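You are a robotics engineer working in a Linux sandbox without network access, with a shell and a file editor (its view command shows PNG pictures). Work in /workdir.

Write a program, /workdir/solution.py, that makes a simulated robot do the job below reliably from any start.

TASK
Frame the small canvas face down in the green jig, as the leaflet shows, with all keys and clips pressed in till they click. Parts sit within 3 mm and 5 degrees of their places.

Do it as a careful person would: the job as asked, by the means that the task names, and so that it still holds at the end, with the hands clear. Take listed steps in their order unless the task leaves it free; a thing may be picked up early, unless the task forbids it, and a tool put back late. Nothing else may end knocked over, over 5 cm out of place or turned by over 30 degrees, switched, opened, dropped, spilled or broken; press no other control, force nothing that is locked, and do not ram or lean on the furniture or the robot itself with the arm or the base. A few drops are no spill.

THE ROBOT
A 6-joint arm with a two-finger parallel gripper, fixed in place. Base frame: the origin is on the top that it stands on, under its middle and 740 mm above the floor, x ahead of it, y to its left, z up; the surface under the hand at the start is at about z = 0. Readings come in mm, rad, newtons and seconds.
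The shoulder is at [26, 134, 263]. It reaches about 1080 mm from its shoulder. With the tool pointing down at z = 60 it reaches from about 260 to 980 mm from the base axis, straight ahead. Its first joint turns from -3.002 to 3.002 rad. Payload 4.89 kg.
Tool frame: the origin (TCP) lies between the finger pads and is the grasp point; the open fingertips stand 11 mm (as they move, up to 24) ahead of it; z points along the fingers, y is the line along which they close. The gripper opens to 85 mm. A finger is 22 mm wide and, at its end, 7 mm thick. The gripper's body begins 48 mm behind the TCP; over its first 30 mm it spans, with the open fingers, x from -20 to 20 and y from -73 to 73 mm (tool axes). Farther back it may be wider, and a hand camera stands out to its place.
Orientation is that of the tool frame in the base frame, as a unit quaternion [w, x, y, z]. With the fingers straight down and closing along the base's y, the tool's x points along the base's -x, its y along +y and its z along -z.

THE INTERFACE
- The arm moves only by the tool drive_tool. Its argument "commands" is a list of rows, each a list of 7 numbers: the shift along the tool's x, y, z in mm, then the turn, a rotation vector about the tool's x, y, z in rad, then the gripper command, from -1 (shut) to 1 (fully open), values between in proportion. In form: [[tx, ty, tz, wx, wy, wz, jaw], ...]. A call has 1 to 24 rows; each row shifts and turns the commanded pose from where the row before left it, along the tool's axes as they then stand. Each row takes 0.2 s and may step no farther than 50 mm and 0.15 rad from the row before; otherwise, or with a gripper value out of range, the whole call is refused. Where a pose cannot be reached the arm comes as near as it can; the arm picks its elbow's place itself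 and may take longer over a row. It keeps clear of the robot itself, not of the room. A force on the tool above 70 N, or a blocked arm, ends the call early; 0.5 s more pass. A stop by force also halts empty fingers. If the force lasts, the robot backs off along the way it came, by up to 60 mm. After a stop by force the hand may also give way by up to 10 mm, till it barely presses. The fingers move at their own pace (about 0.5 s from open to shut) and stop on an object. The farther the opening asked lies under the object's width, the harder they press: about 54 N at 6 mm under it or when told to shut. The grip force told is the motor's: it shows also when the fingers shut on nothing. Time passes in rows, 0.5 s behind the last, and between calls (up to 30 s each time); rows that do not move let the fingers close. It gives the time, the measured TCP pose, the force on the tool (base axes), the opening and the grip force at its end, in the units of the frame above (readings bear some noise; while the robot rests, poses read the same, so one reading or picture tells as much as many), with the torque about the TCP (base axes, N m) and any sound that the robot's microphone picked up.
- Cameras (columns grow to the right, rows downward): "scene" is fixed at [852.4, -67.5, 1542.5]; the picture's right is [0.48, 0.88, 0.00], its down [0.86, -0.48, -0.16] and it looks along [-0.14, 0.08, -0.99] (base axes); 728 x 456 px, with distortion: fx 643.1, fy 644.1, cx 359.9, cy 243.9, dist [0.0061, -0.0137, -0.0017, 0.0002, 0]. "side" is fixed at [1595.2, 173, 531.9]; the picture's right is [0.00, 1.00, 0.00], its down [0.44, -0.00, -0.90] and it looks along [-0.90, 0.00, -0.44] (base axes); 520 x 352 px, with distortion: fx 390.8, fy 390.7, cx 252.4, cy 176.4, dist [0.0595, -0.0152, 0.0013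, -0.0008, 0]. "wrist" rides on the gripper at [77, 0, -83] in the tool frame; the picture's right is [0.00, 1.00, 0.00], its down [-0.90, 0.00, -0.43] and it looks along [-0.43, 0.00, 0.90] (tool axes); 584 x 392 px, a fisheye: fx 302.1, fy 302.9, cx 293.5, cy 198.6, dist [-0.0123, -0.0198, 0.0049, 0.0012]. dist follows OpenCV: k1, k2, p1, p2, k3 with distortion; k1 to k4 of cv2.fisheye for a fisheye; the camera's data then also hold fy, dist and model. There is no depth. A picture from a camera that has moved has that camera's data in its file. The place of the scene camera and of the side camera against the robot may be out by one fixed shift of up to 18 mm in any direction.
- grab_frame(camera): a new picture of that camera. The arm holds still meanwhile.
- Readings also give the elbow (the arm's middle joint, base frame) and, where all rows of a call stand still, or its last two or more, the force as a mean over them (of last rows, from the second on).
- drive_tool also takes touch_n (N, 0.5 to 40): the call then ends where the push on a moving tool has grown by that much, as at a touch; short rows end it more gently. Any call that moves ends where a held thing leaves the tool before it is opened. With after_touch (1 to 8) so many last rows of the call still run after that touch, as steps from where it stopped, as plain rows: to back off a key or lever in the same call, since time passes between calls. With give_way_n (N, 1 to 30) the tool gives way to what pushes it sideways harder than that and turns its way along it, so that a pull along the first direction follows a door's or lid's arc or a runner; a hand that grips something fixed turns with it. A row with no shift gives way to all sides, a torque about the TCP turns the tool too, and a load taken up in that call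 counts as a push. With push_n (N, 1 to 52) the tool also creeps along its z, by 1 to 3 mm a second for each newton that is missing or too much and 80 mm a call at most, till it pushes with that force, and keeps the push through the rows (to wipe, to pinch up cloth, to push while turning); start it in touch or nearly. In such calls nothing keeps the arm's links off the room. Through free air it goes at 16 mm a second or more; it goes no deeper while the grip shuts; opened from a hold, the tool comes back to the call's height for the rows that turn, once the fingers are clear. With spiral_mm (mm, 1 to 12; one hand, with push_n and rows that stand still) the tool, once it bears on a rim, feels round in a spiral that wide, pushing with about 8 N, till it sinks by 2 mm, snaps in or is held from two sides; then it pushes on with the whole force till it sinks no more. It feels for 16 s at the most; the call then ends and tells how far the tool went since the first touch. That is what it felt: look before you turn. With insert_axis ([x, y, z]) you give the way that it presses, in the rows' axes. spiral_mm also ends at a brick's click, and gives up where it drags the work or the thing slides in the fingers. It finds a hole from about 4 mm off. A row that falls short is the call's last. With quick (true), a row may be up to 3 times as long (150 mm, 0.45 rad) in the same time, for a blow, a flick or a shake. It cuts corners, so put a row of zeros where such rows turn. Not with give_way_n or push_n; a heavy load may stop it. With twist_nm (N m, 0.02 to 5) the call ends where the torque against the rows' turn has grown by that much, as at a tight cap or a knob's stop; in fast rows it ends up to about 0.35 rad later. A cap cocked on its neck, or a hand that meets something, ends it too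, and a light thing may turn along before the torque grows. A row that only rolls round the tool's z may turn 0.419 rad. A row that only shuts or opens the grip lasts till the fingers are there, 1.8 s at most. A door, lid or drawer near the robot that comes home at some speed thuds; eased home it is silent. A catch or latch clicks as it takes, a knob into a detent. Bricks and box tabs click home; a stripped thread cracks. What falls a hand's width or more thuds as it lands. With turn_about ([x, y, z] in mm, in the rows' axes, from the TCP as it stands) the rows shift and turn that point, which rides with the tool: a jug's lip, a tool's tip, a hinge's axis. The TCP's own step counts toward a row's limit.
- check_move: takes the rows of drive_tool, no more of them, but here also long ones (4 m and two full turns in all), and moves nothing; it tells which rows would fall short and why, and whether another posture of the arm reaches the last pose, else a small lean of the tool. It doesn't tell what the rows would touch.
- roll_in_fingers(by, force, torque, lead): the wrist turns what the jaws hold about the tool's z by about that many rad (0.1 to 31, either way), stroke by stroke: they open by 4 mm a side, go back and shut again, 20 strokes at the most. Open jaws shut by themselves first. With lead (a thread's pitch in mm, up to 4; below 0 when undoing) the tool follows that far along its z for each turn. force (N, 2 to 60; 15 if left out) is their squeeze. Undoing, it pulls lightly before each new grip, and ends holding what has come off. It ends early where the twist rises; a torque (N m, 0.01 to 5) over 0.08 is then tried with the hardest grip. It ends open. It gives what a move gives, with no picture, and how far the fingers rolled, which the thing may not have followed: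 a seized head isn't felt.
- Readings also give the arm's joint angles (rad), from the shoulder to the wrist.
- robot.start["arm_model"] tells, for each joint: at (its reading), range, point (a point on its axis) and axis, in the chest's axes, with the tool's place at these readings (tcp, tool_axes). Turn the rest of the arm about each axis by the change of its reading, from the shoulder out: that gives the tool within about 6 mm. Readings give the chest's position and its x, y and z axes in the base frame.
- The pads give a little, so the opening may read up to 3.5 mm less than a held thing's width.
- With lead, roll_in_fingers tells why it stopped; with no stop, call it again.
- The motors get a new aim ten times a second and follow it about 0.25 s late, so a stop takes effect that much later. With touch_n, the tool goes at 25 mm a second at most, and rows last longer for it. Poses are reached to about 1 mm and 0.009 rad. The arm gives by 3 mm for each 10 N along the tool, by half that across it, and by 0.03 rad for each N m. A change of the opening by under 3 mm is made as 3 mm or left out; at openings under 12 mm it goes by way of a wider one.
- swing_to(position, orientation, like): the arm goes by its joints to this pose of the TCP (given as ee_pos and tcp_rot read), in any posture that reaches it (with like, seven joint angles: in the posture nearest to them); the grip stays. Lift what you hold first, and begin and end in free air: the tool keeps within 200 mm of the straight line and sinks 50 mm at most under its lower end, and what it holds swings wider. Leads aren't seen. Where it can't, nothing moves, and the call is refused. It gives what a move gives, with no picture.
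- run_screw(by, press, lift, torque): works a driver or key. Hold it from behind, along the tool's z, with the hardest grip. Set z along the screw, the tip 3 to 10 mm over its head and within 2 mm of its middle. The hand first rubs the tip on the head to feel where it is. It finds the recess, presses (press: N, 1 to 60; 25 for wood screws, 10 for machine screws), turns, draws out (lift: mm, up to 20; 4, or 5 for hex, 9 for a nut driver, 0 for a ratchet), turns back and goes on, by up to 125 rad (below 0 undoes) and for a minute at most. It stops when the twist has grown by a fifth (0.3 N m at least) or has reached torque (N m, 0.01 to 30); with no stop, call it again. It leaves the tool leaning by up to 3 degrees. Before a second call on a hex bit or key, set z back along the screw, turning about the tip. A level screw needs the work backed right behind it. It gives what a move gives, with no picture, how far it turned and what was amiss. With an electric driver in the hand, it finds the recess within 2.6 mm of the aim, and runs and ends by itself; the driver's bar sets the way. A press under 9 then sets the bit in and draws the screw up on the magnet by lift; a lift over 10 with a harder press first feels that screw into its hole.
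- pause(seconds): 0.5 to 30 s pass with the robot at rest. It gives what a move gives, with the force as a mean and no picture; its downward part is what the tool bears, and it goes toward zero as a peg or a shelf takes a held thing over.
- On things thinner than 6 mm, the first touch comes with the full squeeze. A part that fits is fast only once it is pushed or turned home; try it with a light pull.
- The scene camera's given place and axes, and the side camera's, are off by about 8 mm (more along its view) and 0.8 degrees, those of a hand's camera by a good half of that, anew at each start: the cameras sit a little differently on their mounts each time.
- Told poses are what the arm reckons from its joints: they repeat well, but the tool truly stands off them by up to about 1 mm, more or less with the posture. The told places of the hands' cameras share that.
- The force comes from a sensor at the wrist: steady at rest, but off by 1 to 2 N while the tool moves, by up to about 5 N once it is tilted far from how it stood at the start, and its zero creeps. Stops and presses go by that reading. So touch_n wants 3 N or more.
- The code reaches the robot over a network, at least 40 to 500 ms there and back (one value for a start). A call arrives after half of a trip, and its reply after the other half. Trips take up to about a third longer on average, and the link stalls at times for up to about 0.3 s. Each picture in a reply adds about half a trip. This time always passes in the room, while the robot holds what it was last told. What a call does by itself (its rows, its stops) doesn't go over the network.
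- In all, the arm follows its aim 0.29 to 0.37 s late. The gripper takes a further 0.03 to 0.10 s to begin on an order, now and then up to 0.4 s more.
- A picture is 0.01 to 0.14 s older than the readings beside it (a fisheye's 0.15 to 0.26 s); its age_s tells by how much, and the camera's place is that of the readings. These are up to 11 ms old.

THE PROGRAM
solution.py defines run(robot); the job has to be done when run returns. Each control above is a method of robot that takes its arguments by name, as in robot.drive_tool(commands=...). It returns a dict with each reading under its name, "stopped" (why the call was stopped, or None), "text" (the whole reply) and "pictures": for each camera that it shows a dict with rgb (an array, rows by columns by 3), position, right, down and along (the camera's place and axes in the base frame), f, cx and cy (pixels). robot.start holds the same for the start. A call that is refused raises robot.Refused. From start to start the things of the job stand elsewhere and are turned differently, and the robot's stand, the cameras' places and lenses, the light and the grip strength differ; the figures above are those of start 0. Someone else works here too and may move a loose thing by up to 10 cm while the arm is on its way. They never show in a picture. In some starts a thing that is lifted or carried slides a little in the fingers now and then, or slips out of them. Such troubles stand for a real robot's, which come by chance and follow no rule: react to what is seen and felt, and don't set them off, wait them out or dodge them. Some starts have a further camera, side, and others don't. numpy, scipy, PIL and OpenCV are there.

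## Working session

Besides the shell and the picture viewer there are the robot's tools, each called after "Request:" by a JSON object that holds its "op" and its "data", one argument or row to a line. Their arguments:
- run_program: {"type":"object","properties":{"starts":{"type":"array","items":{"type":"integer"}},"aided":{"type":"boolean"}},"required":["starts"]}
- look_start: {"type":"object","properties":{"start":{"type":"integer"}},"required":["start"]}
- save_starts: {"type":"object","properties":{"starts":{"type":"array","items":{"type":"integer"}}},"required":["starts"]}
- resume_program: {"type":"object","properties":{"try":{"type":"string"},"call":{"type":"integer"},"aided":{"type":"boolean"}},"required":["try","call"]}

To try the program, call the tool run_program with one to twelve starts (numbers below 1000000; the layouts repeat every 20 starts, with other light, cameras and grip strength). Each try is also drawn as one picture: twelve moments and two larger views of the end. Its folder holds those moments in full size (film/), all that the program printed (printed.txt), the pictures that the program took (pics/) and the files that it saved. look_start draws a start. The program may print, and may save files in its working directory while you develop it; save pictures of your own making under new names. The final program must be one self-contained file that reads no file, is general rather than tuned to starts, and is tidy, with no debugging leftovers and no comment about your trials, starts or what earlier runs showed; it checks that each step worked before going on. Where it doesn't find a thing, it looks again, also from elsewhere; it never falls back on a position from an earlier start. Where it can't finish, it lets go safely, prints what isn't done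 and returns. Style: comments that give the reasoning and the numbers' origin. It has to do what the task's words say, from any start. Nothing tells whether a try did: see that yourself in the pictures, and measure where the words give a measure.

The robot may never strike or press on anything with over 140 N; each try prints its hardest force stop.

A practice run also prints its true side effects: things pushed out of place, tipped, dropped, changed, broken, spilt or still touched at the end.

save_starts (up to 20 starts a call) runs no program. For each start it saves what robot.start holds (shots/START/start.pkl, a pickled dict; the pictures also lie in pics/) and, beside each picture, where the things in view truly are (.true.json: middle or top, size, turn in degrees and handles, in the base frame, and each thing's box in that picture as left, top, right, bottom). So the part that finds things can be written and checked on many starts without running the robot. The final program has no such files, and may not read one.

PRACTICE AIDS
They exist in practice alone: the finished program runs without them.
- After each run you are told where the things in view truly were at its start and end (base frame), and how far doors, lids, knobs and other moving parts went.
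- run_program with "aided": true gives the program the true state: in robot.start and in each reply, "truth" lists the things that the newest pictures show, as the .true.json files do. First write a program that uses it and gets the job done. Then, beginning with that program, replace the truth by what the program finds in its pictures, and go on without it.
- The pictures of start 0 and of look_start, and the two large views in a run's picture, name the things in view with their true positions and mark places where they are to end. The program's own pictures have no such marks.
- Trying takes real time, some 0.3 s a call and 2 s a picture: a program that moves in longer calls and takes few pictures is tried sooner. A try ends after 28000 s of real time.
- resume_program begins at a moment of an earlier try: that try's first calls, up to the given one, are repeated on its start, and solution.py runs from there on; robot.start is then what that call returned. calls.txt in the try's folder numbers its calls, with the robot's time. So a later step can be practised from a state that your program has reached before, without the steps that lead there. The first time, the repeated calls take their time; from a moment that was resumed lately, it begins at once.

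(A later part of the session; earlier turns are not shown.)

```bash
cd /workdir; cat src/p1* src/p2* src/p3*
```

```text
import math
from collections import namedtuple

import cv2
import numpy as np
from scipy.ndimage import map_coordinates
from scipy.spatial.transform import Rotation

rad = math.radians
inv = np.linalg.inv
norm = np.linalg.norm
X, Y, Z = np.eye(3)
UP = Z


class Failed(Exception):
    """A step did not work; the part is looked for anew and the step is tried again."""


# ----------------------------------------------------------------------------------------
# Poses: 4 x 4 matrices, in mm and rad
# ----------------------------------------------------------------------------------------

def shift(x=0.0, y=0.0, z=0.0):
    pose = np.eye(4)
    pose[:3, 3] = x, y, z
    return pose


def turn(x=0.0, y=0.0, z=0.0):
    pose = np.eye(4)
    pose[:3, :3] = cv2.Rodrigues(np.array([x, y, z], float))[0]
    return pose


def level(point, yaw):
    return shift(*point) @ turn(z=yaw)


def moved(pose, point):
    """The same attitude at another point."""
    return shift(*(point - pose[:3, 3])) @ pose


def raised(pose, height):
    return shift(z=height) @ pose


def apply(pose, points):
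    return np.asarray(points, float) @ pose[:3, :3].T + pose[:3, 3]


def yaw_of(pose):
    return math.atan2(pose[1, 0], pose[0, 0])


def turn_between(a, b):
    """Rotation vector, in base axes, that takes attitude a to attitude b."""
    return Rotation.from_matrix(b[:3, :3] @ a[:3, :3].T).as_rotvec()


def righted(pose, up):
    """The nearest attitude in which this direction of the pose's own axes points up."""
    attitude = np.eye(4)
    attitude[:3, :3] = Rotation.align_vectors([UP], [pose[:3, :3] @ up])[0].as_matrix() @ pose[:3, :3]
    return attitude


def distance(a, b):
    return norm(a[:3, 3] - b[:3, 3])


def lattice(*axes):
    return np.stack(np.meshgrid(*axes, indexing="ij"), -1).reshape(-1, len(axes)).astype(float)


def line(a, b, step=45.0, angle=0.13):
    """Poses after a, up to b; the defaults keep under the drive's 50 mm and 0.15 rad a row."""
    twist = turn_between(a, b)
    count = max(1, math.ceil(distance(a, b) / step), math.ceil(norm(twist) / angle))
    return np.array([moved(turn(*t * twist) @ a, a[:3, 3] + t * (b[:3, 3] - a[:3, 3]))
                     for t in np.arange(1, count + 1) / count])


class Box:
    """Something the hand must keep clear of."""

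    def __init__(self, pose, low, high, margin=0.0):
        self.pose = pose @ shift(*np.add(low, high) / 2)
        self.half = np.subtract(high, low) / 2
        self.margin = margin
        self.extent = np.abs(self.pose[:3, :3]) @ self.half + margin  # along the base axes

    def gap(self, points):
        """Signed distance of points from the box."""
        d = np.abs((points - self.pose[:3, 3]) @ self.pose[:3, :3]) - self.half
        outside = np.maximum(d, 0)
        return np.sqrt(np.einsum("...i,...i", outside, outside)) + np.minimum(d.max(-1), 0) - self.margin

    def points(self, spacing):
        axes = [np.linspace(-h, h, 1 + math.ceil(2 * h / spacing)) for h in self.half]
        return apply(self.pose, lattice(*axes))


# ----------------------------------------------------------------------------------------
# The arm: where its links go for a tool pose, and driving it
# ----------------------------------------------------------------------------------------

# Link lengths and joint ranges as robot.start["arm_model"] tells them; the ranges are
# taken in by about 0.1 rad, the elbow's by more, as a stretched arm follows badly, and the
# first joint's ends where the shoulder would meet the robot's mast.
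SHOULDER = np.array([60.0, 0.0, 263.0])
UPPER_ARM, FOREARM, SIDE_OFFSET, WRIST_LINK, TOOL_LENGTH = 425.0, 392.0, 134.0, 100.0, 242.0
JOINT_LOW = np.array([-1.85, -1.55, 0.22, -1.05, 0.25, -2.85])
JOINT_HIGH = np.array([2.85, 1.85, 2.73, 4.65, 2.89, 2.85])
SHOULDER_OFFSET, SHOULDER_RADIUS, LINK_MARGIN = 138.0, 80.0, 3.0
WRIST_BALLS = 13  # the last so many of the links' balls
BASE_PLATE = Box(np.eye(4), (-152, -152, 80), (152, 152, 102))  # it overhangs the bench
HAND_CAMERA = np.array([77.0, 0.0, -83.0])
FINGERS_DOWN = turn(y=math.pi)
GIVE = 0.3  # mm a newton, along the tool


def finger_reach(opening):
    """How far the fingertips stand ahead of the TCP; the linkage swings them on an arc."""
    return float(np.interp(opening, [20, 30, 40, 55, 70, 85], [24, 23.3, 22.4, 20.1, 16.3, 11]))


def hand_pose(point, yaw, lean=0.0):
    """Fingers down with the camera looking along yaw; lean tips the fingers that way."""
    return level(point, yaw) @ FINGERS_DOWN @ turn(y=-lean)


def posture(poses):
    """Joint angles (NaN out of reach), and balls [centre, radius] that fill the links."""
    x, y, z, tcp = (poses[:, :3, k] for k in range(4))
    wrist = tcp - TOOL_LENGTH * z
    to = wrist - SHOULDER
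    with np.errstate(invalid="ignore"):
        swing = np.arctan2(to[:, 1], to[:, 0]) - np.arcsin(SIDE_OFFSET / norm(to[:, :2], axis=1))
        ahead = np.stack([np.cos(swing), np.sin(swing), 0 * swing], 1)
        left = np.cross(UP, ahead)
        link = np.cross(z, left)
        link /= norm(link, axis=1, keepdims=True)
        knuckle = wrist - WRIST_LINK * link
        r, h = np.sum((knuckle - SHOULDER) * ahead, 1), knuckle[:, 2] - SHOULDER[2]
        bend = np.arccos((r * r + h * h - UPPER_ARM ** 2 - FOREARM ** 2) / (2 * UPPER_ARM * FOREARM))
        lift = np.arctan2(r, h) - np.arctan2(FOREARM * np.sin(bend), UPPER_ARM + FOREARM * np.cos(bend))
        joints = np.stack([swing, lift, bend, lift + bend + np.arctan2(link[:, 2], np.sum(link * ahead, 1)),
                           np.arccos(np.sum(z * left, 1)),
                           np.arctan2(np.sum(y * link, 1), -np.sum(x * link, 1))], 1)
    upper = UPPER_ARM * (ahead * np.sin(lift)[:, None] + UP * np.cos(lift)[:, None])
    root, elbow = SHOULDER + SHOULDER_OFFSET * left, SHOULDER + upper
    # Housings and tubes as measured on the arm: ends, radius, number of balls.
    tubes = [(root - 80 * left, root - 40 * left, 62, 2), (root, root + upper, SHOULDER_RADIUS, 15),
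             (elbow, elbow + 100 * left, 65, 3), (elbow, knuckle - 127 * left, 60, 10),
             (knuckle - 140 * left, knuckle, 50, 5), (knuckle, wrist + 10 * link, 50, 4),
             (wrist - 20 * z, tcp - 150 * z, 44, 4)]
    centres = np.concatenate([a[:, None] + np.linspace(0, 1, n)[:, None] * (b - a)[:, None]
                              for a, b, _, n in tubes], 1)
    return joints, centres, np.concatenate([[radius] * n for _, _, radius, n in tubes])


def tool_poses(joints):
    """The reverse of posture."""
    swing, lift, bend, pitch, side, roll = joints.T[..., None]
    ahead = np.cos(swing) * X + np.sin(swing) * Y
    left = np.cross(UP, ahead)
    link = ahead * np.cos(pitch - lift - bend) + UP * np.sin(pitch - lift - bend)
    z = np.cos(side) * left + np.sin(side) * np.cross(left, link)
    x = -np.cos(roll) * link - np.sin(roll) * np.cross(z, link)
    tcp = SHOULDER + SIDE_OFFSET * left + WRIST_LINK * link + TOOL_LENGTH * z
    for length, angle in ((UPPER_ARM, lift), (FOREARM, lift + bend)):
        tcp = tcp + length * (ahead * np.sin(angle) + UP * np.cos(angle))
    poses = np.tile(np.eye(4), (len(joints), 1, 1))
    poses[:, :3] = np.stack([x, np.cross(z, x), z, tcp], -1)
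    return poses


def glide(a, b, hanging, step, angle):
    """Rows from a to b by the joints, which sends the wrist round the way that its range
    allows. The lowest of the `hanging` points (tool frame) goes from height to height evenly."""
    ends = posture(np.array([a, b]))[0]
    heights = [apply(pose, hanging)[:, 2].min() for pose in (a, b)]

    def poses(t):
        way = tool_poses(ends[0] + t[:, None] * (ends[1] - ends[0]))
        way[:, 2, 3] = np.interp(t, [0, 1], heights) - (way[:, 2, :3] @ hanging.T).min(1)
        return way

    t = np.linspace(0, 1, 41)
    steps = inv(poses(t[:-1])) @ poses(t[1:])
    turns = Rotation.from_matrix(steps[:, :3, :3]).magnitude()
    rows = np.r_[0, np.cumsum(np.maximum(norm(steps[:, :3, 3], axis=1) / step, turns / angle) + 1e-6)]
    return poses(np.interp(np.linspace(0, rows[-1], math.ceil(rows[-1]) + 1)[1:], rows, t))


def in_range(joints):
    """Swung to the left, the elbow may not go back: the robot's mast stands there."""
    at_mast = (joints[:, 0] > 0.42) & (joints[:, 1] < np.interp(joints[:, 0], [0.9, 1.5], [-0.22, -0.08]))
    return np.all((joints > JOINT_LOW) & (joints < JOINT_HIGH), 1) & ~at_mast


def clear_of_itself(links, centres, radii):
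    """check_move wants wrist and hand, given as balls, 95 mm off the upper arm's axis and
    30 mm off the base plate."""
    root, along = links[:, 2, None], (links[:, 16] - links[:, 2])[:, None] / UPPER_ARM
    to = centres - root
    off = norm(to - along * np.sum(to * along, -1, keepdims=True).clip(0, UPPER_ARM), axis=-1)
    return np.all((off - radii > 95) & (BASE_PLATE.gap(centres) - radii > 30), 1)


def finger_points(opening):
    """Points on both fingers: 22 mm wide, 7 thick at the end and 13 from 5 mm behind it."""
    tip = finger_reach(opening)
    section = [(0, 0), (7, 0), (13, 6), (0, 10), (13, 16), (0, 24), (14, 28), (0, 37), (18, 40)]
    return np.array([(x, side * (opening / 2 + out), tip - back) for side in (-1, 1)
                     for x in (-11, -4, 4, 11) for out, back in section])


def hand_balls(opening):
    """Fingers, linkage, body and camera as balls [centre, radius] in the tool frame."""
    knuckle = 38 + 0.2 * opening
    balls = [(0, side * y, z, r) for side in (-1, 1) for y, z, r in
             ((opening / 2 + 12, finger_reach(opening) - 50, 15), (knuckle, -55, 20), (knuckle - 5, -80, 20))]
    balls += [(0, 0, -65, 24), (0, 0, -100, 38), (0, 0, -130, 40), (-36, 0, -130, 18),
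              (45, 0, -110, 25), (82, 0, -98, 30)]
    return np.vstack([np.c_[finger_points(opening), np.zeros(72)], balls])


class Arm:
    """Drives the tool through absolute poses. Rows are steps from the last commanded pose,
    so that pose is kept track of in `aim`."""

    def __init__(self, robot):
        self.robot = robot
        self.clicks = 0
        self.read(robot.start)
        self.aim = self.pose
        self.opening = min(self.width, 85.0)

    def read(self, reply):
        w, x, y, z = reply["tcp_rot"]
        self.pose = shift(*reply["ee_pos"])
        self.pose[:3, :3] = Rotation.from_quat([x, y, z, w]).as_matrix()
        self.force = np.array(reply.get("mean force", reply["wrist_force"]), float)
        self.moment = np.array(reply["moment"], float)
        self.width = reply["gripper_width"]
        self.clicks += any(word in str(reply.get("heard")) for word in ("snap", "click"))
        self.stopped = reply["stopped"] or ""

    def rows(self, poses):
        steps = inv(np.concatenate([self.aim[None], poses[:-1]])) @ poses
        turns = Rotation.from_matrix(steps[:, :3, :3]).as_rotvec()
        return np.c_[steps[:, :3, 3], turns, np.full(len(poses), self.opening / 42.5 - 1)].tolist()

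    def drive(self, poses, **guard):
        try:
            self.read(self.robot.drive_tool(commands=self.rows(np.asarray(poses)), **guard))
        except self.robot.Refused as refusal:
            raise Failed(f"a move was refused: {refusal}") from None

    def follow(self, poses, **guard):
        """Drives through the poses. True if a touch that was asked for ended the move."""
        for chunk in np.array_split(np.asarray(poses), math.ceil(len(poses) / 24)):
            self.drive(chunk, **guard)
            self.aim = chunk[-1]
            if "as much as was asked" in self.stopped:
                # A touch leaves the attitude as it was commanded on the way.
                nearest = chunk[norm(chunk[:, :3, 3] - self.pose[:3, 3], axis=1).argmin()]
                self.aim = moved(nearest, self.pose[:3, 3])
                return True
            # Beyond the arm's give, a miss means that a row fell short.
            short = (distance(self.aim, self.pose) > 8 + GIVE * norm(self.force)
                     or norm(turn_between(self.aim, self.pose)) > 0.06)
            if self.stopped or short:
                self.aim = self.pose
                raise Failed(self.stopped.split(".")[0] or "the arm fell short")
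        return False

    def move(self, pose, step=45.0, angle=0.13, **guard):
        return self.follow(line(self.aim, pose, step, angle), **guard)

    def nudge(self, offset, step=45.0, **guard):
        return self.move(shift(*offset) @ self.aim, step, **guard)

    def rest(self, rows=2):
        self.follow([self.aim] * rows)

    def rezero(self):
        """In free air the readings show where the commanded pose is, to the joints' play."""
        if distance(self.aim, self.pose) > 1.2:
            self.aim = moved(self.aim, self.pose[:3, 3])
        if norm(turn_between(self.aim, self.pose)) > 0.01:
            self.aim = moved(self.pose, self.aim[:3, 3])

    def settle(self, pose, tolerance=0.3, step=10.0):
        """Closes the loop on the readings: a single move only gets within about 1 mm."""
        for gain in (1.0, 0.8, 0.8, 0.8, 0.8):
            miss, twist = pose[:3, 3] - self.pose[:3, 3], turn_between(self.pose, pose)
            if norm(miss) < tolerance and norm(twist) < 0.005:
                return
            self.move(moved(turn(*gain * twist) @ self.aim, self.aim[:3, 3] + gain * miss), step, 0.06)

    def grip(self, opening):
        if opening != self.opening:
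            self.opening = float(opening)
            self.follow([self.aim])

    def push(self, force, spiral=None):
        """Presses straight down with a force; with a spiral it feels round for a hole first."""
        down = -self.aim[2, :3]
        feel = {"spiral_mm": spiral, "insert_axis": down.tolist()} if spiral else {}
        self.drive([self.aim] * 3, push_n=force, **feel)
        # Unless the call was stopped, the command lies deeper than the tool by the arm's give.
        self.aim = self.pose if self.stopped else moved(self.aim, self.pose[:3, 3] - GIVE * self.force[2] * UP)

    def can_follow(self, poses):
        """Asks the robot whether its own body is in the way."""
        few = np.asarray(poses)[np.unique(np.linspace(0, len(poses) - 1, 24).round().astype(int))]
        try:
            return "short" not in self.robot.check_move(commands=self.rows(few))["text"]
        except self.robot.Refused:
            return False


# ----------------------------------------------------------------------------------------
# Pictures
# ----------------------------------------------------------------------------------------

def wiggle(x):
    """A small change of pose: three shifts, then three turns."""
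    return shift(*x[:3]) @ turn(*x[3:6])


class View:
    """One picture with its camera. `mount` corrects the told place of the camera."""

    def __init__(self, picture, mount=np.eye(4), gain=1.0):
        self.rgb = picture["rgb"].astype(np.float32) * np.float32(gain)
        self.told = np.eye(4)
        self.told[:3] = np.column_stack([picture[k] for k in ("right", "down", "along", "position")])
        self.pose = self.told @ mount
        self.focal = np.array([picture["f"], picture.get("fy", picture["f"])])
        self.middle = np.array([picture["cx"], picture["cy"]])
        self.bend = picture.get("dist", np.zeros(5))
        self.fisheye = picture.get("model") == "fisheye"
        rows, columns = np.indices(self.rgb.shape[:2])
        # The fisheye's picture fades to black a little over 1 rad from its axis.
        self.usable = (np.hypot(columns - self.middle[0], rows - self.middle[1])
                       < 1.02 * self.focal[0]).astype(np.uint8)
        self.usable[:3] = self.usable[-3:] = self.usable[:, :3] = self.usable[:, -3:] = 0

    def project(self, points, pose=None):
        pose = self.pose if pose is None else pose
        p = (points - pose[:3, 3]) @ pose[:3, :3]
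        off, k = np.hypot(p[..., 0], p[..., 1]) + 1e-9, self.bend
        angle = np.minimum(np.arctan2(off, p[..., 2]), 1.4)
        if self.fisheye:
            a = angle * angle
            radius = angle * (1 + a * (k[0] + a * (k[1] + a * (k[2] + a * k[3]))))
        else:
            radius = np.tan(angle)  # the fixed camera only gives first guesses
        return self.middle + self.focal * p[..., :2] * (radius / off)[..., None]

    def scale(self, point):
        """Pixels to the mm at a point."""
        return self.focal[0] / norm(point - self.pose[:3, 3])

    def hide(self, points, margin=3):
        hull = cv2.convexHull(self.project(points).round().astype(np.int32))
        cv2.fillConvexPoly(self.usable, hull, 0)
        cv2.polylines(self.usable, [hull], True, 0, 2 * margin + 1)

    def hide_sheet(self, box):
        """Piece by piece, as the lens bends a long edge."""
        count = np.ceil(box.half / 35).astype(int)
        for piece in lattice(*map(range, count)):
            corners = (2 * (piece + lattice([0, 1], [0, 1], [0, 1])) / count - 1) * box.half
            self.hide(apply(box.pose, corners), 1)

    def hide_hand(self, tool, opening):
        fingers = finger_points(opening)
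        for side in (-1, 1):
            self.hide(apply(tool, fingers[side * fingers[:, 1] > 0]))
            linkage = lattice([-18, 18], side * np.array([opening / 2 + 3, opening / 2 + 32]),
                              [finger_reach(opening) - 37, -60])
            self.hide(apply(tool, linkage))
        self.hide(apply(tool, lattice([-20, 20], [-60, 60], [-48, -60])))

    def shows(self, pixels):
        column, row = np.moveaxis(pixels.round().astype(int), -1, 0)
        return self.usable[row.clip(0, len(self.usable) - 1), column.clip(0, self.usable.shape[1] - 1)] > 0

    def channel(self, mix):
        return self.rgb @ np.float32(mix)

    def from_above(self, image, points):
        """The image as it lies on a grid of points, and where that is in view."""
        pixels = self.project(points).astype(np.float32)
        return cv2.remap(image, pixels[..., 0], pixels[..., 1], cv2.INTER_LINEAR), self.shows(pixels)


def ground_grid(pose, size, cell):
    """Points of a grid round a pose; columns run along its x, rows along its y."""
    x, y = (np.arange(-round(s / 2 / cell), round(s / 2 / cell) + 1) * cell for s in size)
    return apply(pose, np.dstack([*np.meshgrid(x, y), np.zeros((len(y), len(x)))]))


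class Outline:
    """Edges of a thing's flat faces, as points with their outward directions. The face is
    the brighter side of each edge in the colour mix. `holes` are dark within. With
    `pale_sides` an edge does not show where the side below it is in view."""

    def __init__(self, mix, faces, holes=(), spacing=8.0, pale_sides=False):
        self.mix, self.faces, self.holes, self.pale_sides = mix, faces, holes, pale_sides
        points, outward = [], []
        for corners, sign in [(f, 1) for f in faces] + [(h, -1) for h in holes]:
            corners = np.asarray(corners, float)
            following = np.roll(corners, -1, 0)
            normal = np.cross(corners, following).sum(0)
            for a, b in zip(corners, following):
                count = max(1, round(norm(b - a) / min(spacing, max(2.5, norm(b - a) / 4))))
                out = np.cross(b - a, normal) * sign
                points += [a + (b - a) * t for t in np.linspace(0, 1, count + 2)[1:-1]]
                outward += [out / norm(out)] * count
        self.points, self.outward = np.array(points), np.array(outward)


def find_edges(view, image, points, outward, along, reach):
    """For points on a model's edges: the picture's edges within `reach` mm of them.
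    Returns the places, the edges' normals, and which points were seen and found."""
    pixels = view.project(points)
    tangent = view.project(points + 0.5 * along) - pixels
    normal = tangent[:, ::-1] * [1, -1] / norm(tangent, axis=1, keepdims=True)
    stride = np.sum(normal * (view.project(points + outward) - pixels), 1)
    normal *= np.sign(stride)[:, None]
    span = np.clip(np.abs(stride) * reach, 1.5, 30.0)
    steps = np.arange(-math.ceil(span.max()) - 2, math.ceil(span.max()) + 2.1, 0.5)
    probes = pixels[:, None] + normal[:, None] * steps[:, None]
    profile = map_coordinates(image, [probes[..., 1], probes[..., 0]], order=1, mode="nearest")
    drop = profile[:, :-4] - profile[:, 4:]  # over 2 pixels
    steps = steps[2:-2]
    peak = (drop >= np.roll(drop, 1, 1)) & (drop > np.roll(drop, -1, 1)) & (np.abs(steps) <= span[:, None])
    best = np.argmax(peak * drop * (1 - 0.4 * (steps / span[:, None]) ** 2).clip(0), 1).clip(1, len(steps) - 2)
    index = np.arange(len(points))
    before, top, after = (drop[index, best + k] for k in (-1, 0, 1))
    offset = steps[best] + 0.25 * (before - after) / np.minimum(before - 2 * top + after, -1e-6)
    seen = view.shows(pixels)
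    places = pixels + normal * offset.clip(-31, 31)[:, None]
    # An edge must drop by a sixth of the bright side, which grain and wood figure do not.
    found = seen & peak[index, best] & (top > 0.16 * profile[index, best] + 3) & view.shows(places)
    return places, normal, seen, found


def fit_outline(outline, pose, views, leeway, reaches=(6, 3, 1.5, 1.5), mount_leeway=None):
    """Moves a pose till the outline lies on the edges in the views. `leeway` is how far each
    of its six freedoms is expected to be off; `mount_leeway` frees the camera's mount too.
    Returns the pose, the share of the visible edge points that agree, and the mount's change."""
    spread = np.r_[leeway, np.zeros(6) if mount_leeway is None else mount_leeway]
    free = np.flatnonzero(spread)
    images = [cv2.GaussianBlur(view.channel(outline.mix), (0, 0), 0.7) for view in views]
    x, share = np.zeros(12), 0.0
    for reach in reaches:
        now, mount = pose @ wiggle(x), wiggle(x[6:])
        points, outward = apply(now, outline.points), outline.outward @ now[:3, :3].T
        edges = []
        for view, image in zip(views, images):
            kept, view.pose = view.pose, view.pose @ mount
            places, normal, seen, found = find_edges(view, image, points, outward, np.cross(now[:3, 2], outward), reach)
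            if outline.pale_sides:
                seen &= np.sum((view.pose[:3, 3] - points) * outward, 1) < 0
            edges.append((places, normal, seen, found & seen))
            view.pose = kept

        def misses(x):
            points, mount = apply(pose @ wiggle(x), outline.points), wiggle(x[6:])
            return np.concatenate([np.sum((view.project(points[found], view.pose @ mount) - places[found])
                                          * normal[found], 1)
                                   for view, (places, normal, _, found) in zip(views, edges)])

        miss = misses(x)
        if len(miss) < 8:
            return pose, 0.0, np.eye(4)
        slopes = np.column_stack([(misses(x + 0.01 * spread[k] * np.eye(12)[k]) - miss) / 0.01 for k in free])
        step = np.zeros(len(free))
        for width in np.geomspace(max(0.5, reach), 0.4, 8):  # outliers lose weight bit by bit
            weight = 4 / (1 + ((miss + slopes @ step) / width) ** 2) / (1 + width ** 2)
            step = -np.linalg.solve(slopes.T * weight @ slopes + np.eye(len(free)),
                                    slopes.T * weight @ miss + x[free] / spread[free])
        x[free] += step * spread[free]
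        share = np.sum(np.abs(misses(x)) < 1.2) / sum(seen.sum() for _, _, seen, _ in edges)
    return pose @ wiggle(x), share, wiggle(x[6:])
```

```bash
cd /workdir; cat src/p4* src/p5*
```

```text
# ----------------------------------------------------------------------------------------
# The things: sizes in mm, measured with the hand camera and the jaws
# ----------------------------------------------------------------------------------------

# Colour mixes (red, green, blue) in which a material stands out from its surroundings.
WOOD = (1.0, -0.7, 1.0)    # brass and the green plate come out as dark as the bench
WHITE = (0.0, 0.0, 1.0)    # wood and brass have little blue
BRASS = (0.3, 0.7, -1.0)   # grey and white come out near zero
BENCH_GREY = 60.0          # pictures are scaled so that the bench is this bright

# The jig is screwed to the bench; in its axes (x along it, y to the back) the top spans this.
BENCH_MIDDLE, BENCH_HALF = np.array([0.0, 125.0]), np.array([600.0, 350.0])
PLATE_TOP, BLOCK_TOP = 12.0, 22.2
MOULDING_WIDTH, MOULDING_HEIGHT, LIP_WIDTH, LIP_HEIGHT = 34.0, 24.0, 7.0, 6.0
FRAME_LENGTH, FRAME_WIDTH = 310.0, 250.0
FRAME_TOP = PLATE_TOP + MOULDING_HEIGHT
HOLE_OFFSET = 2.0  # the clip's hole lies so far inward of a moulding's middle line
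KEY_HEIGHT, CANVAS_HEIGHT, CLOTH_TOP, CROSSBAR_WIDTH, STRETCHER_WIDTH = 16.0, 18.0, 3.0, 22.0, 28.0
KNOB_WIDTH, KNOB_TOP, TAB_THICKNESS, PIN_LENGTH = 14.0, 12.0, 1.6, 10.0
# The leaflet's origin is the middle of its front edge; BOARD has y up its face.
BOARD = shift(z=2.0) @ turn(x=rad(60))
BOARD_WIDTH, BOARD_LENGTH, FOOT_DEPTH = 420.0, 303.0, 193.0


def at_height(corners, z):
    return np.c_[corners, np.full(len(corners), z)]


def rectangle(x0, x1, y0, y1, z):
    return at_height([(x0, y0), (x1, y0), (x1, y1), (x0, y1)], z)


def circle(x, y, radius, z, sides=10):
    angles = np.arange(sides) * math.tau / sides
    return at_height(np.c_[x + radius * np.cos(angles), y + radius * np.sin(angles)], z)


def moulding_outline(length):
    """Origin under the middle of the body, y toward the lip. Each mitre has half a dovetail
    slot, 10.4 deep, that widens from 7.6 to 15."""
    middle = np.array([length / 2 - 17, 0.0])
    along, into = np.array([-1, 1]) / math.sqrt(2), np.array([-1, -1]) / math.sqrt(2)
    end = np.array([(length / 2, -17), middle - 3.8 * along, middle - 7.5 * along + 10.4 * into,
                    middle + 7.5 * along + 10.4 * into, middle + 3.8 * along, (length / 2 - 34, 17)])
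    return Outline(WOOD, [at_height(np.vstack([end, end[::-1] * [-1, 1]]), MOULDING_HEIGHT)],
                   [circle(0, HOLE_OFFSET, 3.4, MOULDING_HEIGHT)], spacing=20)


BLOCK = np.array([(155.8, 125.8), (105.8, 125.8), (105.8, 143.4), (173.4, 143.4), (173.4, 75.8), (155.8, 75.8)])
JIG = Outline(WOOD, [at_height(BLOCK * corner, BLOCK_TOP) for corner in lattice([-1, 1], [-1, 1])])
NOTCH = np.array([(180, 75.8), (155.8, 75.8), (155.8, 125.8), (105.8, 125.8), (105.8, 150)])
GREEN_FACE = at_height(np.vstack([NOTCH, NOTCH[::-1] * [-1, 1], -NOTCH, NOTCH[::-1] * [1, -1]]), 0)
MOULDINGS = {length: moulding_outline(length) for length in (FRAME_LENGTH, FRAME_WIDTH)}
HOLDER = Outline(WOOD, [rectangle(-105, 105, -25, 25, 16)], [circle(x, 0, 3.7, 16) for x in (-75, -25, 25, 75)])
CANVAS = Outline(WHITE, [rectangle(-120, 120, -90, 90, CANVAS_HEIGHT)], pale_sides=True)
LEAFLET = Outline(WHITE, [rectangle(-BOARD_WIDTH / 2, BOARD_WIDTH / 2, 0, BOARD_LENGTH, 0)], spacing=15)
SLOT = Outline(WOOD, [], [at_height([(10.4, -7.5), (10.4, 7.5), (0, 3.8), (-10.4, 7.5), (-10.4, -7.5), (0, -3.8)], 0)])
KEY_FACE = Outline(WHITE, [at_height([(10, -7.2), (10, 7.2), (0, 3.6), (-10, 7.2), (-10, -7.2), (0, -3.6)], 8)])
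FRAME = Outline(WOOD, [rectangle(-155, 155, -125, 125, FRAME_TOP)],
                [rectangle(-121, 121, -91, 91, FRAME_TOP)], spacing=12)


class Solid:
    """A small part made of convex prisms, to be drawn and compared with pictures. Each
    prism comes with an anchor; drawing the far anchors first hides what should be hidden."""

    def __init__(self, mix, prisms, attitudes):
        self.mix, self.attitudes = mix, attitudes
        self.anchors = np.array([anchor for _, _, _, anchor in prisms], float)
        self.corners, self.faces, normals = np.zeros((0, 3)), [], []
        for k, (base, z0, z1, _) in enumerate(prisms):
            base, n, first = np.asarray(base, float)[:, :2], len(base), len(self.corners)
            self.corners = np.vstack([self.corners, at_height(base, z0), at_height(base, z1)])
            faces = [np.arange(n), n + np.arange(n)]
            faces += [np.array([i, (i + 1) % n, n + (i + 1) % n, n + i]) for i in range(n)]
            self.faces += [(k, first + face) for face in faces]
            sides = np.cross(at_height(np.roll(base, -1, 0) - base, 0), UP)
            normals += [-UP, UP, *(sides / norm(sides, axis=1, keepdims=True))]
        self.normals = np.array(normals)
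        self.on_face = self.corners[[face[0] for _, face in self.faces]]
        self.middle = (self.corners.min(0) + self.corners.max(0)) / 2

    def resting(self, attitude, point):
        """The pose with its middle over a point and its lowest corner at that point's height."""
        corners = apply(attitude, self.corners - self.middle)
        return shift(*point) @ shift(z=-corners[:, 2].min()) @ attitude @ shift(*-self.middle)

    def draw(self, view, pose, origin, size):
        """Two layers for a square of the picture: cover, and light from above."""
        eye = apply(inv(pose), view.pose[:3, 3])
        pixels = (((view.project(apply(pose, self.corners)) - origin) * 3 + 1) * 16).round().astype(np.int32)
        light = (self.normals @ pose[2, :3]).clip(0) * 255
        facing = np.sum((eye - self.on_face) * self.normals, 1) > 0
        layers = np.zeros((3 * size, 3 * size, 2), np.uint8)
        for prism in np.argsort(-norm(self.anchors - eye, axis=1)):
            for (k, face), shown, shade in zip(self.faces, facing, light):
                if k == prism and shown:
                    cv2.fillConvexPoly(layers, pixels[face], (255, shade), shift=4)
        small = cv2.resize(layers, (size, size), interpolation=cv2.INTER_AREA)
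        return cv2.GaussianBlur(small.astype(np.float32) / 255, (0, 0), 1.1)


# The key's origin is its middle, x its long axis. It stands, lies on a side or is on end.
KEY = Solid(WHITE, [([(0, -3.6), (10, -7.2), (10, 7.2), (0, 3.6)], -8, 8, (5, 0, 0)),
                    ([(0, 3.6), (-10, 7.2), (-10, -7.2), (0, -3.6)], -8, 8, (-5, 0, 0))],
            [np.eye(4), turn(x=math.pi / 2), turn(y=math.pi / 2)])
# The clip's origin is on its pin, under the tab; x runs along the tab, z toward the knob.
# It lies on either side, leans on something or stands on its knob; it rests on its pin and
# either end of the tab, hangs on an edge, or rests on its knob with the tab straight up.
CLIP = Solid(BRASS, [(circle(0, 0, 2.8, 0, 12), -PIN_LENGTH, 0, (0, 0, -0.8)),
                     (rectangle(-7, 27, -7, 7, 0), 0, TAB_THICKNESS, (0, 0, 0.8)),
                     (circle(0, 0, KNOB_WIDTH / 2, 0, 16), TAB_THICKNESS, KNOB_TOP, (0, 0, 2.4))],
             [turn(x=rad(a)) for a in (90, -90, 125, -125, 55, -55, 180)] + [turn(y=rad(a)) for a in (22, 0, -66, -90)])


BARS = [cv2.line(np.zeros((31, 31), np.uint8), (round(15 - 15 * math.cos(a)), round(15 - 15 * math.sin(a))),
                 (round(15 + 15 * math.cos(a)), round(15 + 15 * math.sin(a))), 1) for a in np.radians(range(0, 180, 10))]
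BAR_CELL = 1.5  # mm a pixel, which makes the bars longer than any small part


def backdrop(image):
    """What is long or wide in an image: bench, plate, mouldings and their edges."""
    return np.max([cv2.morphologyEx(image, cv2.MORPH_OPEN, bar) for bar in BARS], 0)


class Patch:
    """The square of a picture round a small part, in that part's colour mix, less the backdrop.
    What is darker than the backdrop says nothing: shadows, or white for a brass part."""

    def __init__(self, view, solid, point, radius):
        self.view, self.solid = view, solid
        self.size = 2 * math.ceil(radius * view.scale(point)) + 1
        self.origin = view.project(point).round() - self.size // 2
        margin = math.ceil(30 * view.scale(point))
        steps = np.arange(-margin, self.size + margin)
        pixels = self.origin + np.dstack(np.meshgrid(steps, steps))
        image = cv2.remap(cv2.GaussianBlur(view.channel(solid.mix), (0, 0), 0.7), pixels.astype(np.float32), None, cv2.INTER_NEAREST)
        usable = view.shows(pixels)
        image[~usable] = np.percentile(image[usable], 30) if usable.any() else 0.0
        cells = round(len(steps) / view.scale(point) / BAR_CELL)
        behind = backdrop(cv2.resize(image, (cells, cells), interpolation=cv2.INTER_AREA))
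        inner = np.s_[margin:-margin, margin:-margin]
        self.image, self.usable = np.maximum(image - cv2.resize(behind, image.shape), 0)[inner], usable[inner]

    def draw(self, pose):
        return self.solid.draw(self.view, pose, self.origin, self.size)

    def near(self, pose, margin=4.0):
        """The pixels on and just round the part, so that its neighbours do not count."""
        cover = (self.draw(pose)[..., 0] < 0.3).astype(np.uint8)
        return self.usable & (cv2.distanceTransform(cover, cv2.DIST_L2, 3) < margin * self.view.scale(pose[:3, 3]))

    def colour(self, pose):
        """Mean colour of the brighter third of what the part covers."""
        row, column = np.nonzero((self.draw(pose)[..., 0] > 0.6) & self.usable)
        colours = self.view.rgb[row + int(self.origin[1]), column + int(self.origin[0])]
        return colours[np.argsort(-colours[:, 1])[:1 + len(colours) // 3]].mean(0) if len(colours) else np.ones(3)

    def misses(self, pose, pixels):
        """What the drawing leaves unexplained; the squares sum to 1 where it explains nothing."""
        wanted = self.image[pixels] - self.image[pixels].mean()
        layers = self.draw(pose)[pixels]
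        layers = layers - layers.mean(0)
        weights = np.linalg.solve(layers.T @ layers + 1e-3 * np.eye(2), layers.T @ wanted)
        if weights.sum() < 0:
            weights *= 0
        return (wanted - layers @ weights) / (norm(wanted) + 1e-6)


def fit_solid(solid, pose, views, leeway, rounds=6):
    """Moves a pose, about the part's middle and along the base axes, till the drawing matches
    the views. Returns it with the share of the contrast that it explains."""
    centre = apply(pose, solid.middle)
    pivot = shift(*centre)
    patches = [Patch(view, solid, centre, 28) for view in views]
    spread, free = np.array(leeway, float), np.flatnonzero(leeway)
    probe = np.array([0.35, 0.35, 0.35, 0.03, 0.03, 0.03])  # about a pixel's worth each

    def placed(x):
        return pivot @ wiggle(x) @ inv(pivot) @ pose

    x, match = np.zeros(6), 0.0
    for _ in range(rounds):
        areas = [(patch, patch.near(placed(x))) for patch in patches]
        areas = [(patch, pixels) for patch, pixels in areas if pixels.sum() > 40]
        if not areas:
            return pose, 0.0

        def misses(x):
            return np.concatenate([patch.misses(placed(x), pixels) for patch, pixels in areas])

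        miss = misses(x)
        match = 1 - miss @ miss / len(areas)
        slopes = np.column_stack([(misses(x + d) - misses(x - d)) / 2 for d in np.diag(probe)[free]])
        prior = 0.03 * probe[free] / spread[free]
        step = -np.linalg.solve(slopes.T @ slopes + np.diag(prior ** 2),
                                slopes.T @ miss + prior ** 2 * x[free] / probe[free])
        x[free] += (1.3 * step).clip(-5, 5) * probe[free]
        if np.abs(step).max() < 0.15:
            break
    return placed(x), match


def search_solid(solid, point, view, attitudes, reach=12.0, keep=4):
    """Tries each attitude at each turn near a point of the ground: [(match, pose)], best first."""
    centre = point + 8 * UP
    wide = Patch(view, solid, centre, 22 + reach)
    margin = round(reach * view.scale(centre))
    along_ground = inv((view.project(centre + np.eye(3)[:2]) - view.project(centre)).T)
    found = []
    for attitude in attitudes:
        tries = []
        for yaw in np.arange(0, math.tau, rad(15)):
            pose = solid.resting(turn(z=yaw) @ attitude, point)
            layers = solid.draw(view, pose, wide.origin + margin, wide.size - 2 * margin)
            # Bright on the lit faces, dark in a band round them, nothing asked farther out.
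            look = layers[..., 1] + 0.15 * layers[..., 0]
            look -= cv2.GaussianBlur(look, (0, 0), 3 * view.scale(centre))
            _, score, _, spot = cv2.minMaxLoc(cv2.matchTemplate(wide.image, look / norm(look), cv2.TM_CCORR))
            tries.append((score, shift(*along_ground @ (np.array(spot) - margin)) @ pose))
        found += sorted(tries, key=lambda t: -t[0])[:2]
    found.sort(key=lambda t: -t[0])
    fits = [fit_solid(solid, pose, [view], (3, 3, 0, 0, 0, 0.3), 4)[::-1] for _, pose in found[:keep]]
    return sorted(fits, key=lambda t: -t[0])


def fit_freely(solid, pose, views):
    """For a small part that may lean or hang on something: each attitude that suits the first
    view is slid along the line of sight till it suits the second, then set free altogether."""
    centre, fits = apply(pose, solid.middle), []
    ground = np.r_[centre[:2], apply(pose, solid.corners)[:, 2].min()]
    for _, guess in search_solid(solid, ground, views[0], solid.attitudes, keep=7):
        sight = apply(guess, solid.middle) - views[0].pose[:3, 3]
        patch = Patch(views[1], solid, apply(guess, solid.middle), 44)
        slid = [shift(*sight * height / sight[2]) @ guess for height in np.arange(-20, 21, 1.5)]
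        guess = max(slid, key=lambda pose: np.sum(patch.image * patch.draw(pose).sum(-1)))
        fits.append(fit_solid(solid, guess, views, (3, 3, 3, 0.25, 0.25, 0.25), 10))
    return max(fits, key=lambda fit: fit[1])


# ----------------------------------------------------------------------------------------
# Finding things in pictures
# ----------------------------------------------------------------------------------------

class Kind:
    """A sort of thing: its look (an Outline or a Solid), the least distance between the middles
    of two of them, and boxes (low, high) that fill it."""

    def __init__(self, name, look, apart, *boxes):
        self.name, self.look, self.apart, self.boxes = name, look, apart, boxes
        self.small = isinstance(look, Solid)
        self.middle = (np.min([low for low, _ in boxes], 0) + np.max([high for _, high in boxes], 0)) / 2


def moulding_kind(name, length):
    half = length / 2
    return Kind(name, MOULDINGS[length], 28, ((-half + 5, -17, 0), (half - 5, 0, MOULDING_HEIGHT)),
                ((-half + 22, 0, 0), (half - 22, 17, MOULDING_HEIGHT)),
                ((-half + 36, 17, 0), (half - 36, 17 + LIP_WIDTH, LIP_HEIGHT)))


LONG, SHORT = moulding_kind("long moulding", FRAME_LENGTH), moulding_kind("short moulding", FRAME_WIDTH)
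RACK = Kind("clip holder", HOLDER, 45, ((-105, -25, 0), (105, 25, 16)))
PICTURE = Kind("canvas", CANVAS, 150, ((-120, -90, 0), (120, 90, CLOTH_TOP)),  # cloth, then the five bars
               *[((x0, y0, 0), (x1, y1, CANVAS_HEIGHT)) for x0, x1, y0, y1 in
                 ((-120, -92, -90, 90), (92, 120, -90, 90), (-92, 92, -90, -62), (-92, 92, 62, 90), (-11, 11, -62, 62))])
KEYS = Kind("key", KEY, 16, ((-10, -7.2, -8), (10, 7.2, 8)))
CLIPS = Kind("clip", CLIP, 16, ((-7, -7, 0), (27, 7, TAB_THICKNESS)), ((-7, -7, 0), (7, 7, KNOB_TOP)),
             ((-3, -3, -PIN_LENGTH), (3, 3, 0)))


class Thing:
    def __init__(self, kind, pose, match, view):
        self.kind, self.pose, self.match, self.view = kind, pose, match, view
        self.placed = False
        self.sure = False  # seen whole and from above
        self.failures = 0

    @property
    def point(self):
        return apply(self.pose, self.kind.middle)

    def boxes(self, pose=None):
        return [Box(self.pose if pose is None else pose, low, high) for low, high in self.kind.boxes]

    def points(self, pose=None):
        return np.vstack([box.points(8 if self.kind.small else 24) for box in self.boxes(pose)])


def match_shape(chart, cell, face, angles, band):
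    """For each cell of a chart: how well a face centred there fits at its best turn (mean
    inside less mean in a band round it), and that turn."""
    half = math.ceil((norm(face[:, :2], axis=1).max() + band) / cell) + 1
    padded = cv2.copyMakeBorder(chart, half, half, half, half, cv2.BORDER_CONSTANT, value=0)
    best, turns = np.full(chart.shape, -np.inf, np.float32), np.zeros(chart.shape)
    for angle in angles:
        inside = np.zeros((2 * half + 1,) * 2, np.uint8)
        corners = apply(turn(z=angle), face)[:, :2] / cell + half
        cv2.fillPoly(inside, [(corners * 16).round().astype(np.int32)], 1, shift=4)
        gap = cv2.distanceTransform(1 - inside, cv2.DIST_L2, 3) * cell
        around = (gap > 0) & (gap <= band)
        score = cv2.matchTemplate(padded, np.float32(inside / inside.sum() - around / around.sum()), cv2.TM_CCORR)
        turns[score > best] = angle
        best = np.maximum(best, score)
    return best, turns


def peaks(score, window, least, count):
    top = (score >= cv2.dilate(score, np.ones((window, window), np.uint8))) & (score > least)
    return sorted(map(tuple, np.argwhere(top)), key=lambda cell: -score[cell])[:count]


def find_jig(views):
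    """The green plate, 360 by 300. The ratio of green to red is used because a colour cast
    only shifts it as a whole. The blocks then give the exact pose."""
    grid = ground_grid(shift(*views[0].pose[:2, 3], PLATE_TOP), (1700, 1700), 8.0)
    total, count = np.zeros(grid.shape[:2], np.float32), 1e-3
    for view in views:
        smooth = np.log(cv2.GaussianBlur(view.rgb, (0, 0), 1.5) + 8)
        green, shown = view.from_above(smooth[..., 1] - smooth[..., 0], grid)
        total, count = total + green * shown, count + shown
    green = total / count - np.median((total / count)[count > 0.5])
    chart = np.float32(((5 * green).clip(0, 1) - 0.4) * (count > 0.5))
    score, turns = match_shape(chart, 8.0, GREEN_FACE, np.radians(range(0, 180, 2)), 20)
    for cell in peaks(score, 21, 0.4, 3):
        pose, share, _ = fit_outline(JIG, level([*grid[cell][:2], 0], turns[cell]), views,
                                     (10, 10, 0, 0, 0, 0.05), (14, 10, 6, 4, 4), (3, 3, 3, 0.007, 0.007, 0.007))
        if share > 0.45:
            return pose
    return None


def find_leaflet(views, jig, guess=None):
    """The white board, standing beside one of the jig's long sides (or near a guess). Tried
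    on a coarse grid of poses, then on finer ones, then fitted by its edges."""
    def ring(out):
        corners = rectangle(-BOARD_WIDTH / 2 - out, BOARD_WIDTH / 2 + out, -out, BOARD_LENGTH + out, 0)
        return np.vstack([np.linspace(a, b, 8, endpoint=False) for a, b in zip(corners, np.roll(corners, -1, 0))])

    charts = []
    for view in views:
        white = cv2.morphologyEx(view.rgb.min(2), cv2.MORPH_CLOSE, np.ones((7, 7)))  # wipes the print
        charts.append((cv2.GaussianBlur(white, (0, 0), 1.5) / 40 - 3).clip(-0.5, 0.5) * view.usable)

    def best(poses, margin):
        points = apply(BOARD, np.vstack([ring(-margin), ring(-70), ring(margin)]))
        points = points @ poses[:, :3, :3].transpose(0, 2, 1) + poses[:, None, :3, 3]
        score = 0
        for view, chart in zip(views, charts):
            pixels = view.project(points).astype(np.float32)
            score = score + cv2.remap(chart, pixels, None, cv2.INTER_LINEAR) @ np.repeat([1, 0.5, -1], 32)
        return poses[score.argmax()]

    def around(pose, across, along, step, angle, count):
        spots = lattice(np.arange(-across, across + 1, step), np.arange(-along, along + 1, step), [0])
        return np.array([pose @ turn(z=k * angle) for k in range(-count, count + 1)])[:, None] + \
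            np.array([shift(*pose[:3, :3] @ spot) - np.eye(4) for spot in spots])

    guesses = [jig @ turn(z=k * math.pi) @ shift(y=270) for k in (0, 1)] if guess is None else [guess]
    pose = best(np.concatenate([around(g, 240, 140, 20, rad(5), 6).reshape(-1, 4, 4) for g in guesses]), 22)
    pose = best(around(pose, 28, 28, 4, rad(1), 7).reshape(-1, 4, 4), 7)
    board, share, _ = fit_outline(LEAFLET, pose @ BOARD, views, (5, 5, 5, 0.004, 0.02, 0.02), (6, 4, 3, 3))
    foot = board @ inv(BOARD)
    return level([*foot[:2, 3], 0], yaw_of(foot)), share


def shows_holes(view, outline, pose):
    """Whether a hole is dark where there should be one. It tells a long moulding from a short
    one when an end is hidden."""
    darkness = []
    for hole in outline.holes:
        pixels = view.project(apply(pose, hole.mean(0) + np.array([(0, 0, 0), (8, 0, 0), (-8, 0, 0)])))
        if view.shows(pixels).all():
            inside, *beside = map_coordinates(view.rgb[..., 0], pixels.T[::-1], order=1)
            darkness.append(inside / (min(beside) + 1))
    return not outline.holes or min(darkness, default=1) < 0.75


def find_large(view, bench, kinds, taken):
    """Mouldings, holder and canvas, by the shapes of their top faces. `taken` are the boxes of
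    what is known to stand there for good; they count neither for nor against a shape."""
    centre = (apply(inv(bench), view.pose[:3, 3] + view.pose[2, 3] * view.pose[:3, 2]) * [1, 1, 0])
    grid = ground_grid(bench @ shift(*centre) @ shift(z=22), (840, 840), 3.0)
    rgb, shown = view.from_above(cv2.GaussianBlur(view.rgb, (0, 0), 0.8), grid)
    on_bench = np.all(np.abs(apply(inv(bench), grid)[..., :2] - BENCH_MIDDLE) < BENCH_HALF, -1)
    known = np.zeros(view.usable.shape, np.uint8)
    for box in taken:
        cv2.fillConvexPoly(known, cv2.convexHull(view.project(box.points(40)).round().astype(np.int32)), 1)
    shown &= on_bench & (view.from_above(known, grid)[0] == 0)
    # Wood is 2 to 3 times as bright as the bench, with at least 1.35 times as much red as blue.
    red, _, blue = np.moveaxis(rgb + 1, -1, 0)
    charts = {WOOD: (red / BENCH_GREY - 1.3).clip(0, 1) * (6 * (red / blue - 1.15)).clip(0, 1),
              WHITE: (1.5 * (blue / BENCH_GREY - 1.2)).clip(0, 1)}
    found = []
    for kind in kinds:
        chart = np.float32((charts[kind.look.mix] - 0.4) * shown)
        if chart.max() < 0.2:
            continue
        angles = np.radians(range(0, 360 if kind in (LONG, SHORT) else 180, 3))
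        score, turns = match_shape(chart, 3.0, kind.look.faces[0], angles, 12)
        for cell in peaks(score, 9, 0.35, 6):
            pose = level([*grid[cell][:2], 0], turns[cell] + yaw_of(bench))
            for guess in [pose, pose @ turn(z=math.pi)][:1 + (kind in (LONG, SHORT))]:
                fitted, share, _ = fit_outline(kind.look, guess, [view], (6, 5, 0, 0, 0, 0.04), (9, 5, 3, 2))
                tilted, more, _ = fit_outline(kind.look, fitted, [view], (4, 4, 10, 0.1, 0.1, 0.03), (9, 6, 4, 2, 2))
                if more > share + 0.12:  # it lies on something
                    fitted, share = tilted, more - 0.05
                in_view = view.shows(view.project(apply(fitted, kind.look.points))).mean() > 0.6
                if share > 0.68 and in_view and shows_holes(view, kind.look, fitted):
                    found.append(Thing(kind, fitted, share, view))
    kept = []
    for thing in sorted(found, key=lambda t: -t.match):
        # Only a moulding that lies across another can share its ground.
        if not any(box.gap(np.r_[thing.point[:2], other.pose[2, 3] + 2]) < 5
                   and (abs(thing.pose[:3, 0] @ other.pose[:3, 0]) > 0.97 or other.kind is PICTURE)
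                   for other in kept for box in other.boxes()):
            kept.append(thing)
    return kept


def find_small(view, bench, kind, ground_at, ruled_out):
    """Keys or clips: spots of their colour, each then compared with drawings of the part."""
    reach = 0.9 * view.pose[2, 3] + 40
    grid = ground_grid(shift(*view.pose[:2, 3] + 0.5 * view.pose[2, 3] * view.pose[:2, 2], 12), (2 * reach,) * 2, BAR_CELL)
    chart, shown = view.from_above(view.channel(kind.look.mix), grid)
    inner = shown & np.all(np.abs(apply(inv(bench), grid)[..., :2] - BENCH_MIDDLE) < BENCH_HALF, -1)
    if not inner.any():
        return []
    chart[~shown] = np.percentile(chart[inner], 30)
    smooth = cv2.GaussianBlur(chart, (0, 0), 2.0)
    spots = smooth - backdrop(smooth)
    found = []
    for cell in peaks(np.float32(spots * inner), 13, 22, 14):
        ray, point = grid[cell] - view.pose[:3, 3], grid[cell]
        for _ in range(2):
            ground = ground_at(point)
            point = grid[cell] + ray * (ground + 11 - grid[cell][2]) / ray[2]
        if ruled_out(kind, point) or any(norm(thing.point - point) < 16 for thing in found):
            continue
        match, pose = search_solid(kind.look, np.r_[point[:2], ground], view, kind.look.attitudes)[0]
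        # Splashes of paint have the size of these parts, but are duller or of another hue.
        red, green, blue = Patch(view, kind.look, apply(pose, kind.middle), 22).colour(pose) + 1
        if kind is KEYS:
            match -= max(0, 140 - green) / 150 + 2 * max(0, abs(red / blue - 1.07) - 0.09)
        else:
            match -= max(0, 110 - green) / 150 + max(0, 0.48 - (green - blue) / max(red - blue, 1))
        if match > 0.66 and view.shows(view.project(apply(pose, kind.look.corners))).mean() > 0.55:
            found.append(Thing(kind, pose, match, view))
    return found


def tab_heading(view, hole):
    """Which way the tab of a clip standing in a hole points, and how clearly. Polished brass
    can be as pale as the wood, so this goes by the tab's three edges, not its colour."""
    image = cv2.GaussianBlur(view.rgb, (0, 0), 0.7)
    edges = [((x, 7 * side, 0), (0, 0.7, 0)) for x in range(9, 27) for side in (-1, 1)]
    edges += [((27, y, 0), (0.7, 0, 0)) for y in range(-6, 7)]
    points, across = (np.array(column, float) for column in zip(*edges))
    yaws, scores = np.radians(np.arange(0, 360, 0.5)), []
    for yaw in yaws:
        pose = level(hole + (TAB_THICKNESS + 0.6) * UP, yaw)
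        pixels = view.project(apply(pose, np.stack([points - across, points + across]))).astype(np.float32)
        one, other = cv2.remap(image, pixels, None, cv2.INTER_LINEAR)
        scores.append(np.sqrt(norm(one - other, axis=1)).mean())
    scores = np.convolve(np.tile(scores, 3), np.hanning(9), "same")[len(yaws):-len(yaws)]
    return yaws[scores.argmax()], scores.max() / np.median(scores)
```

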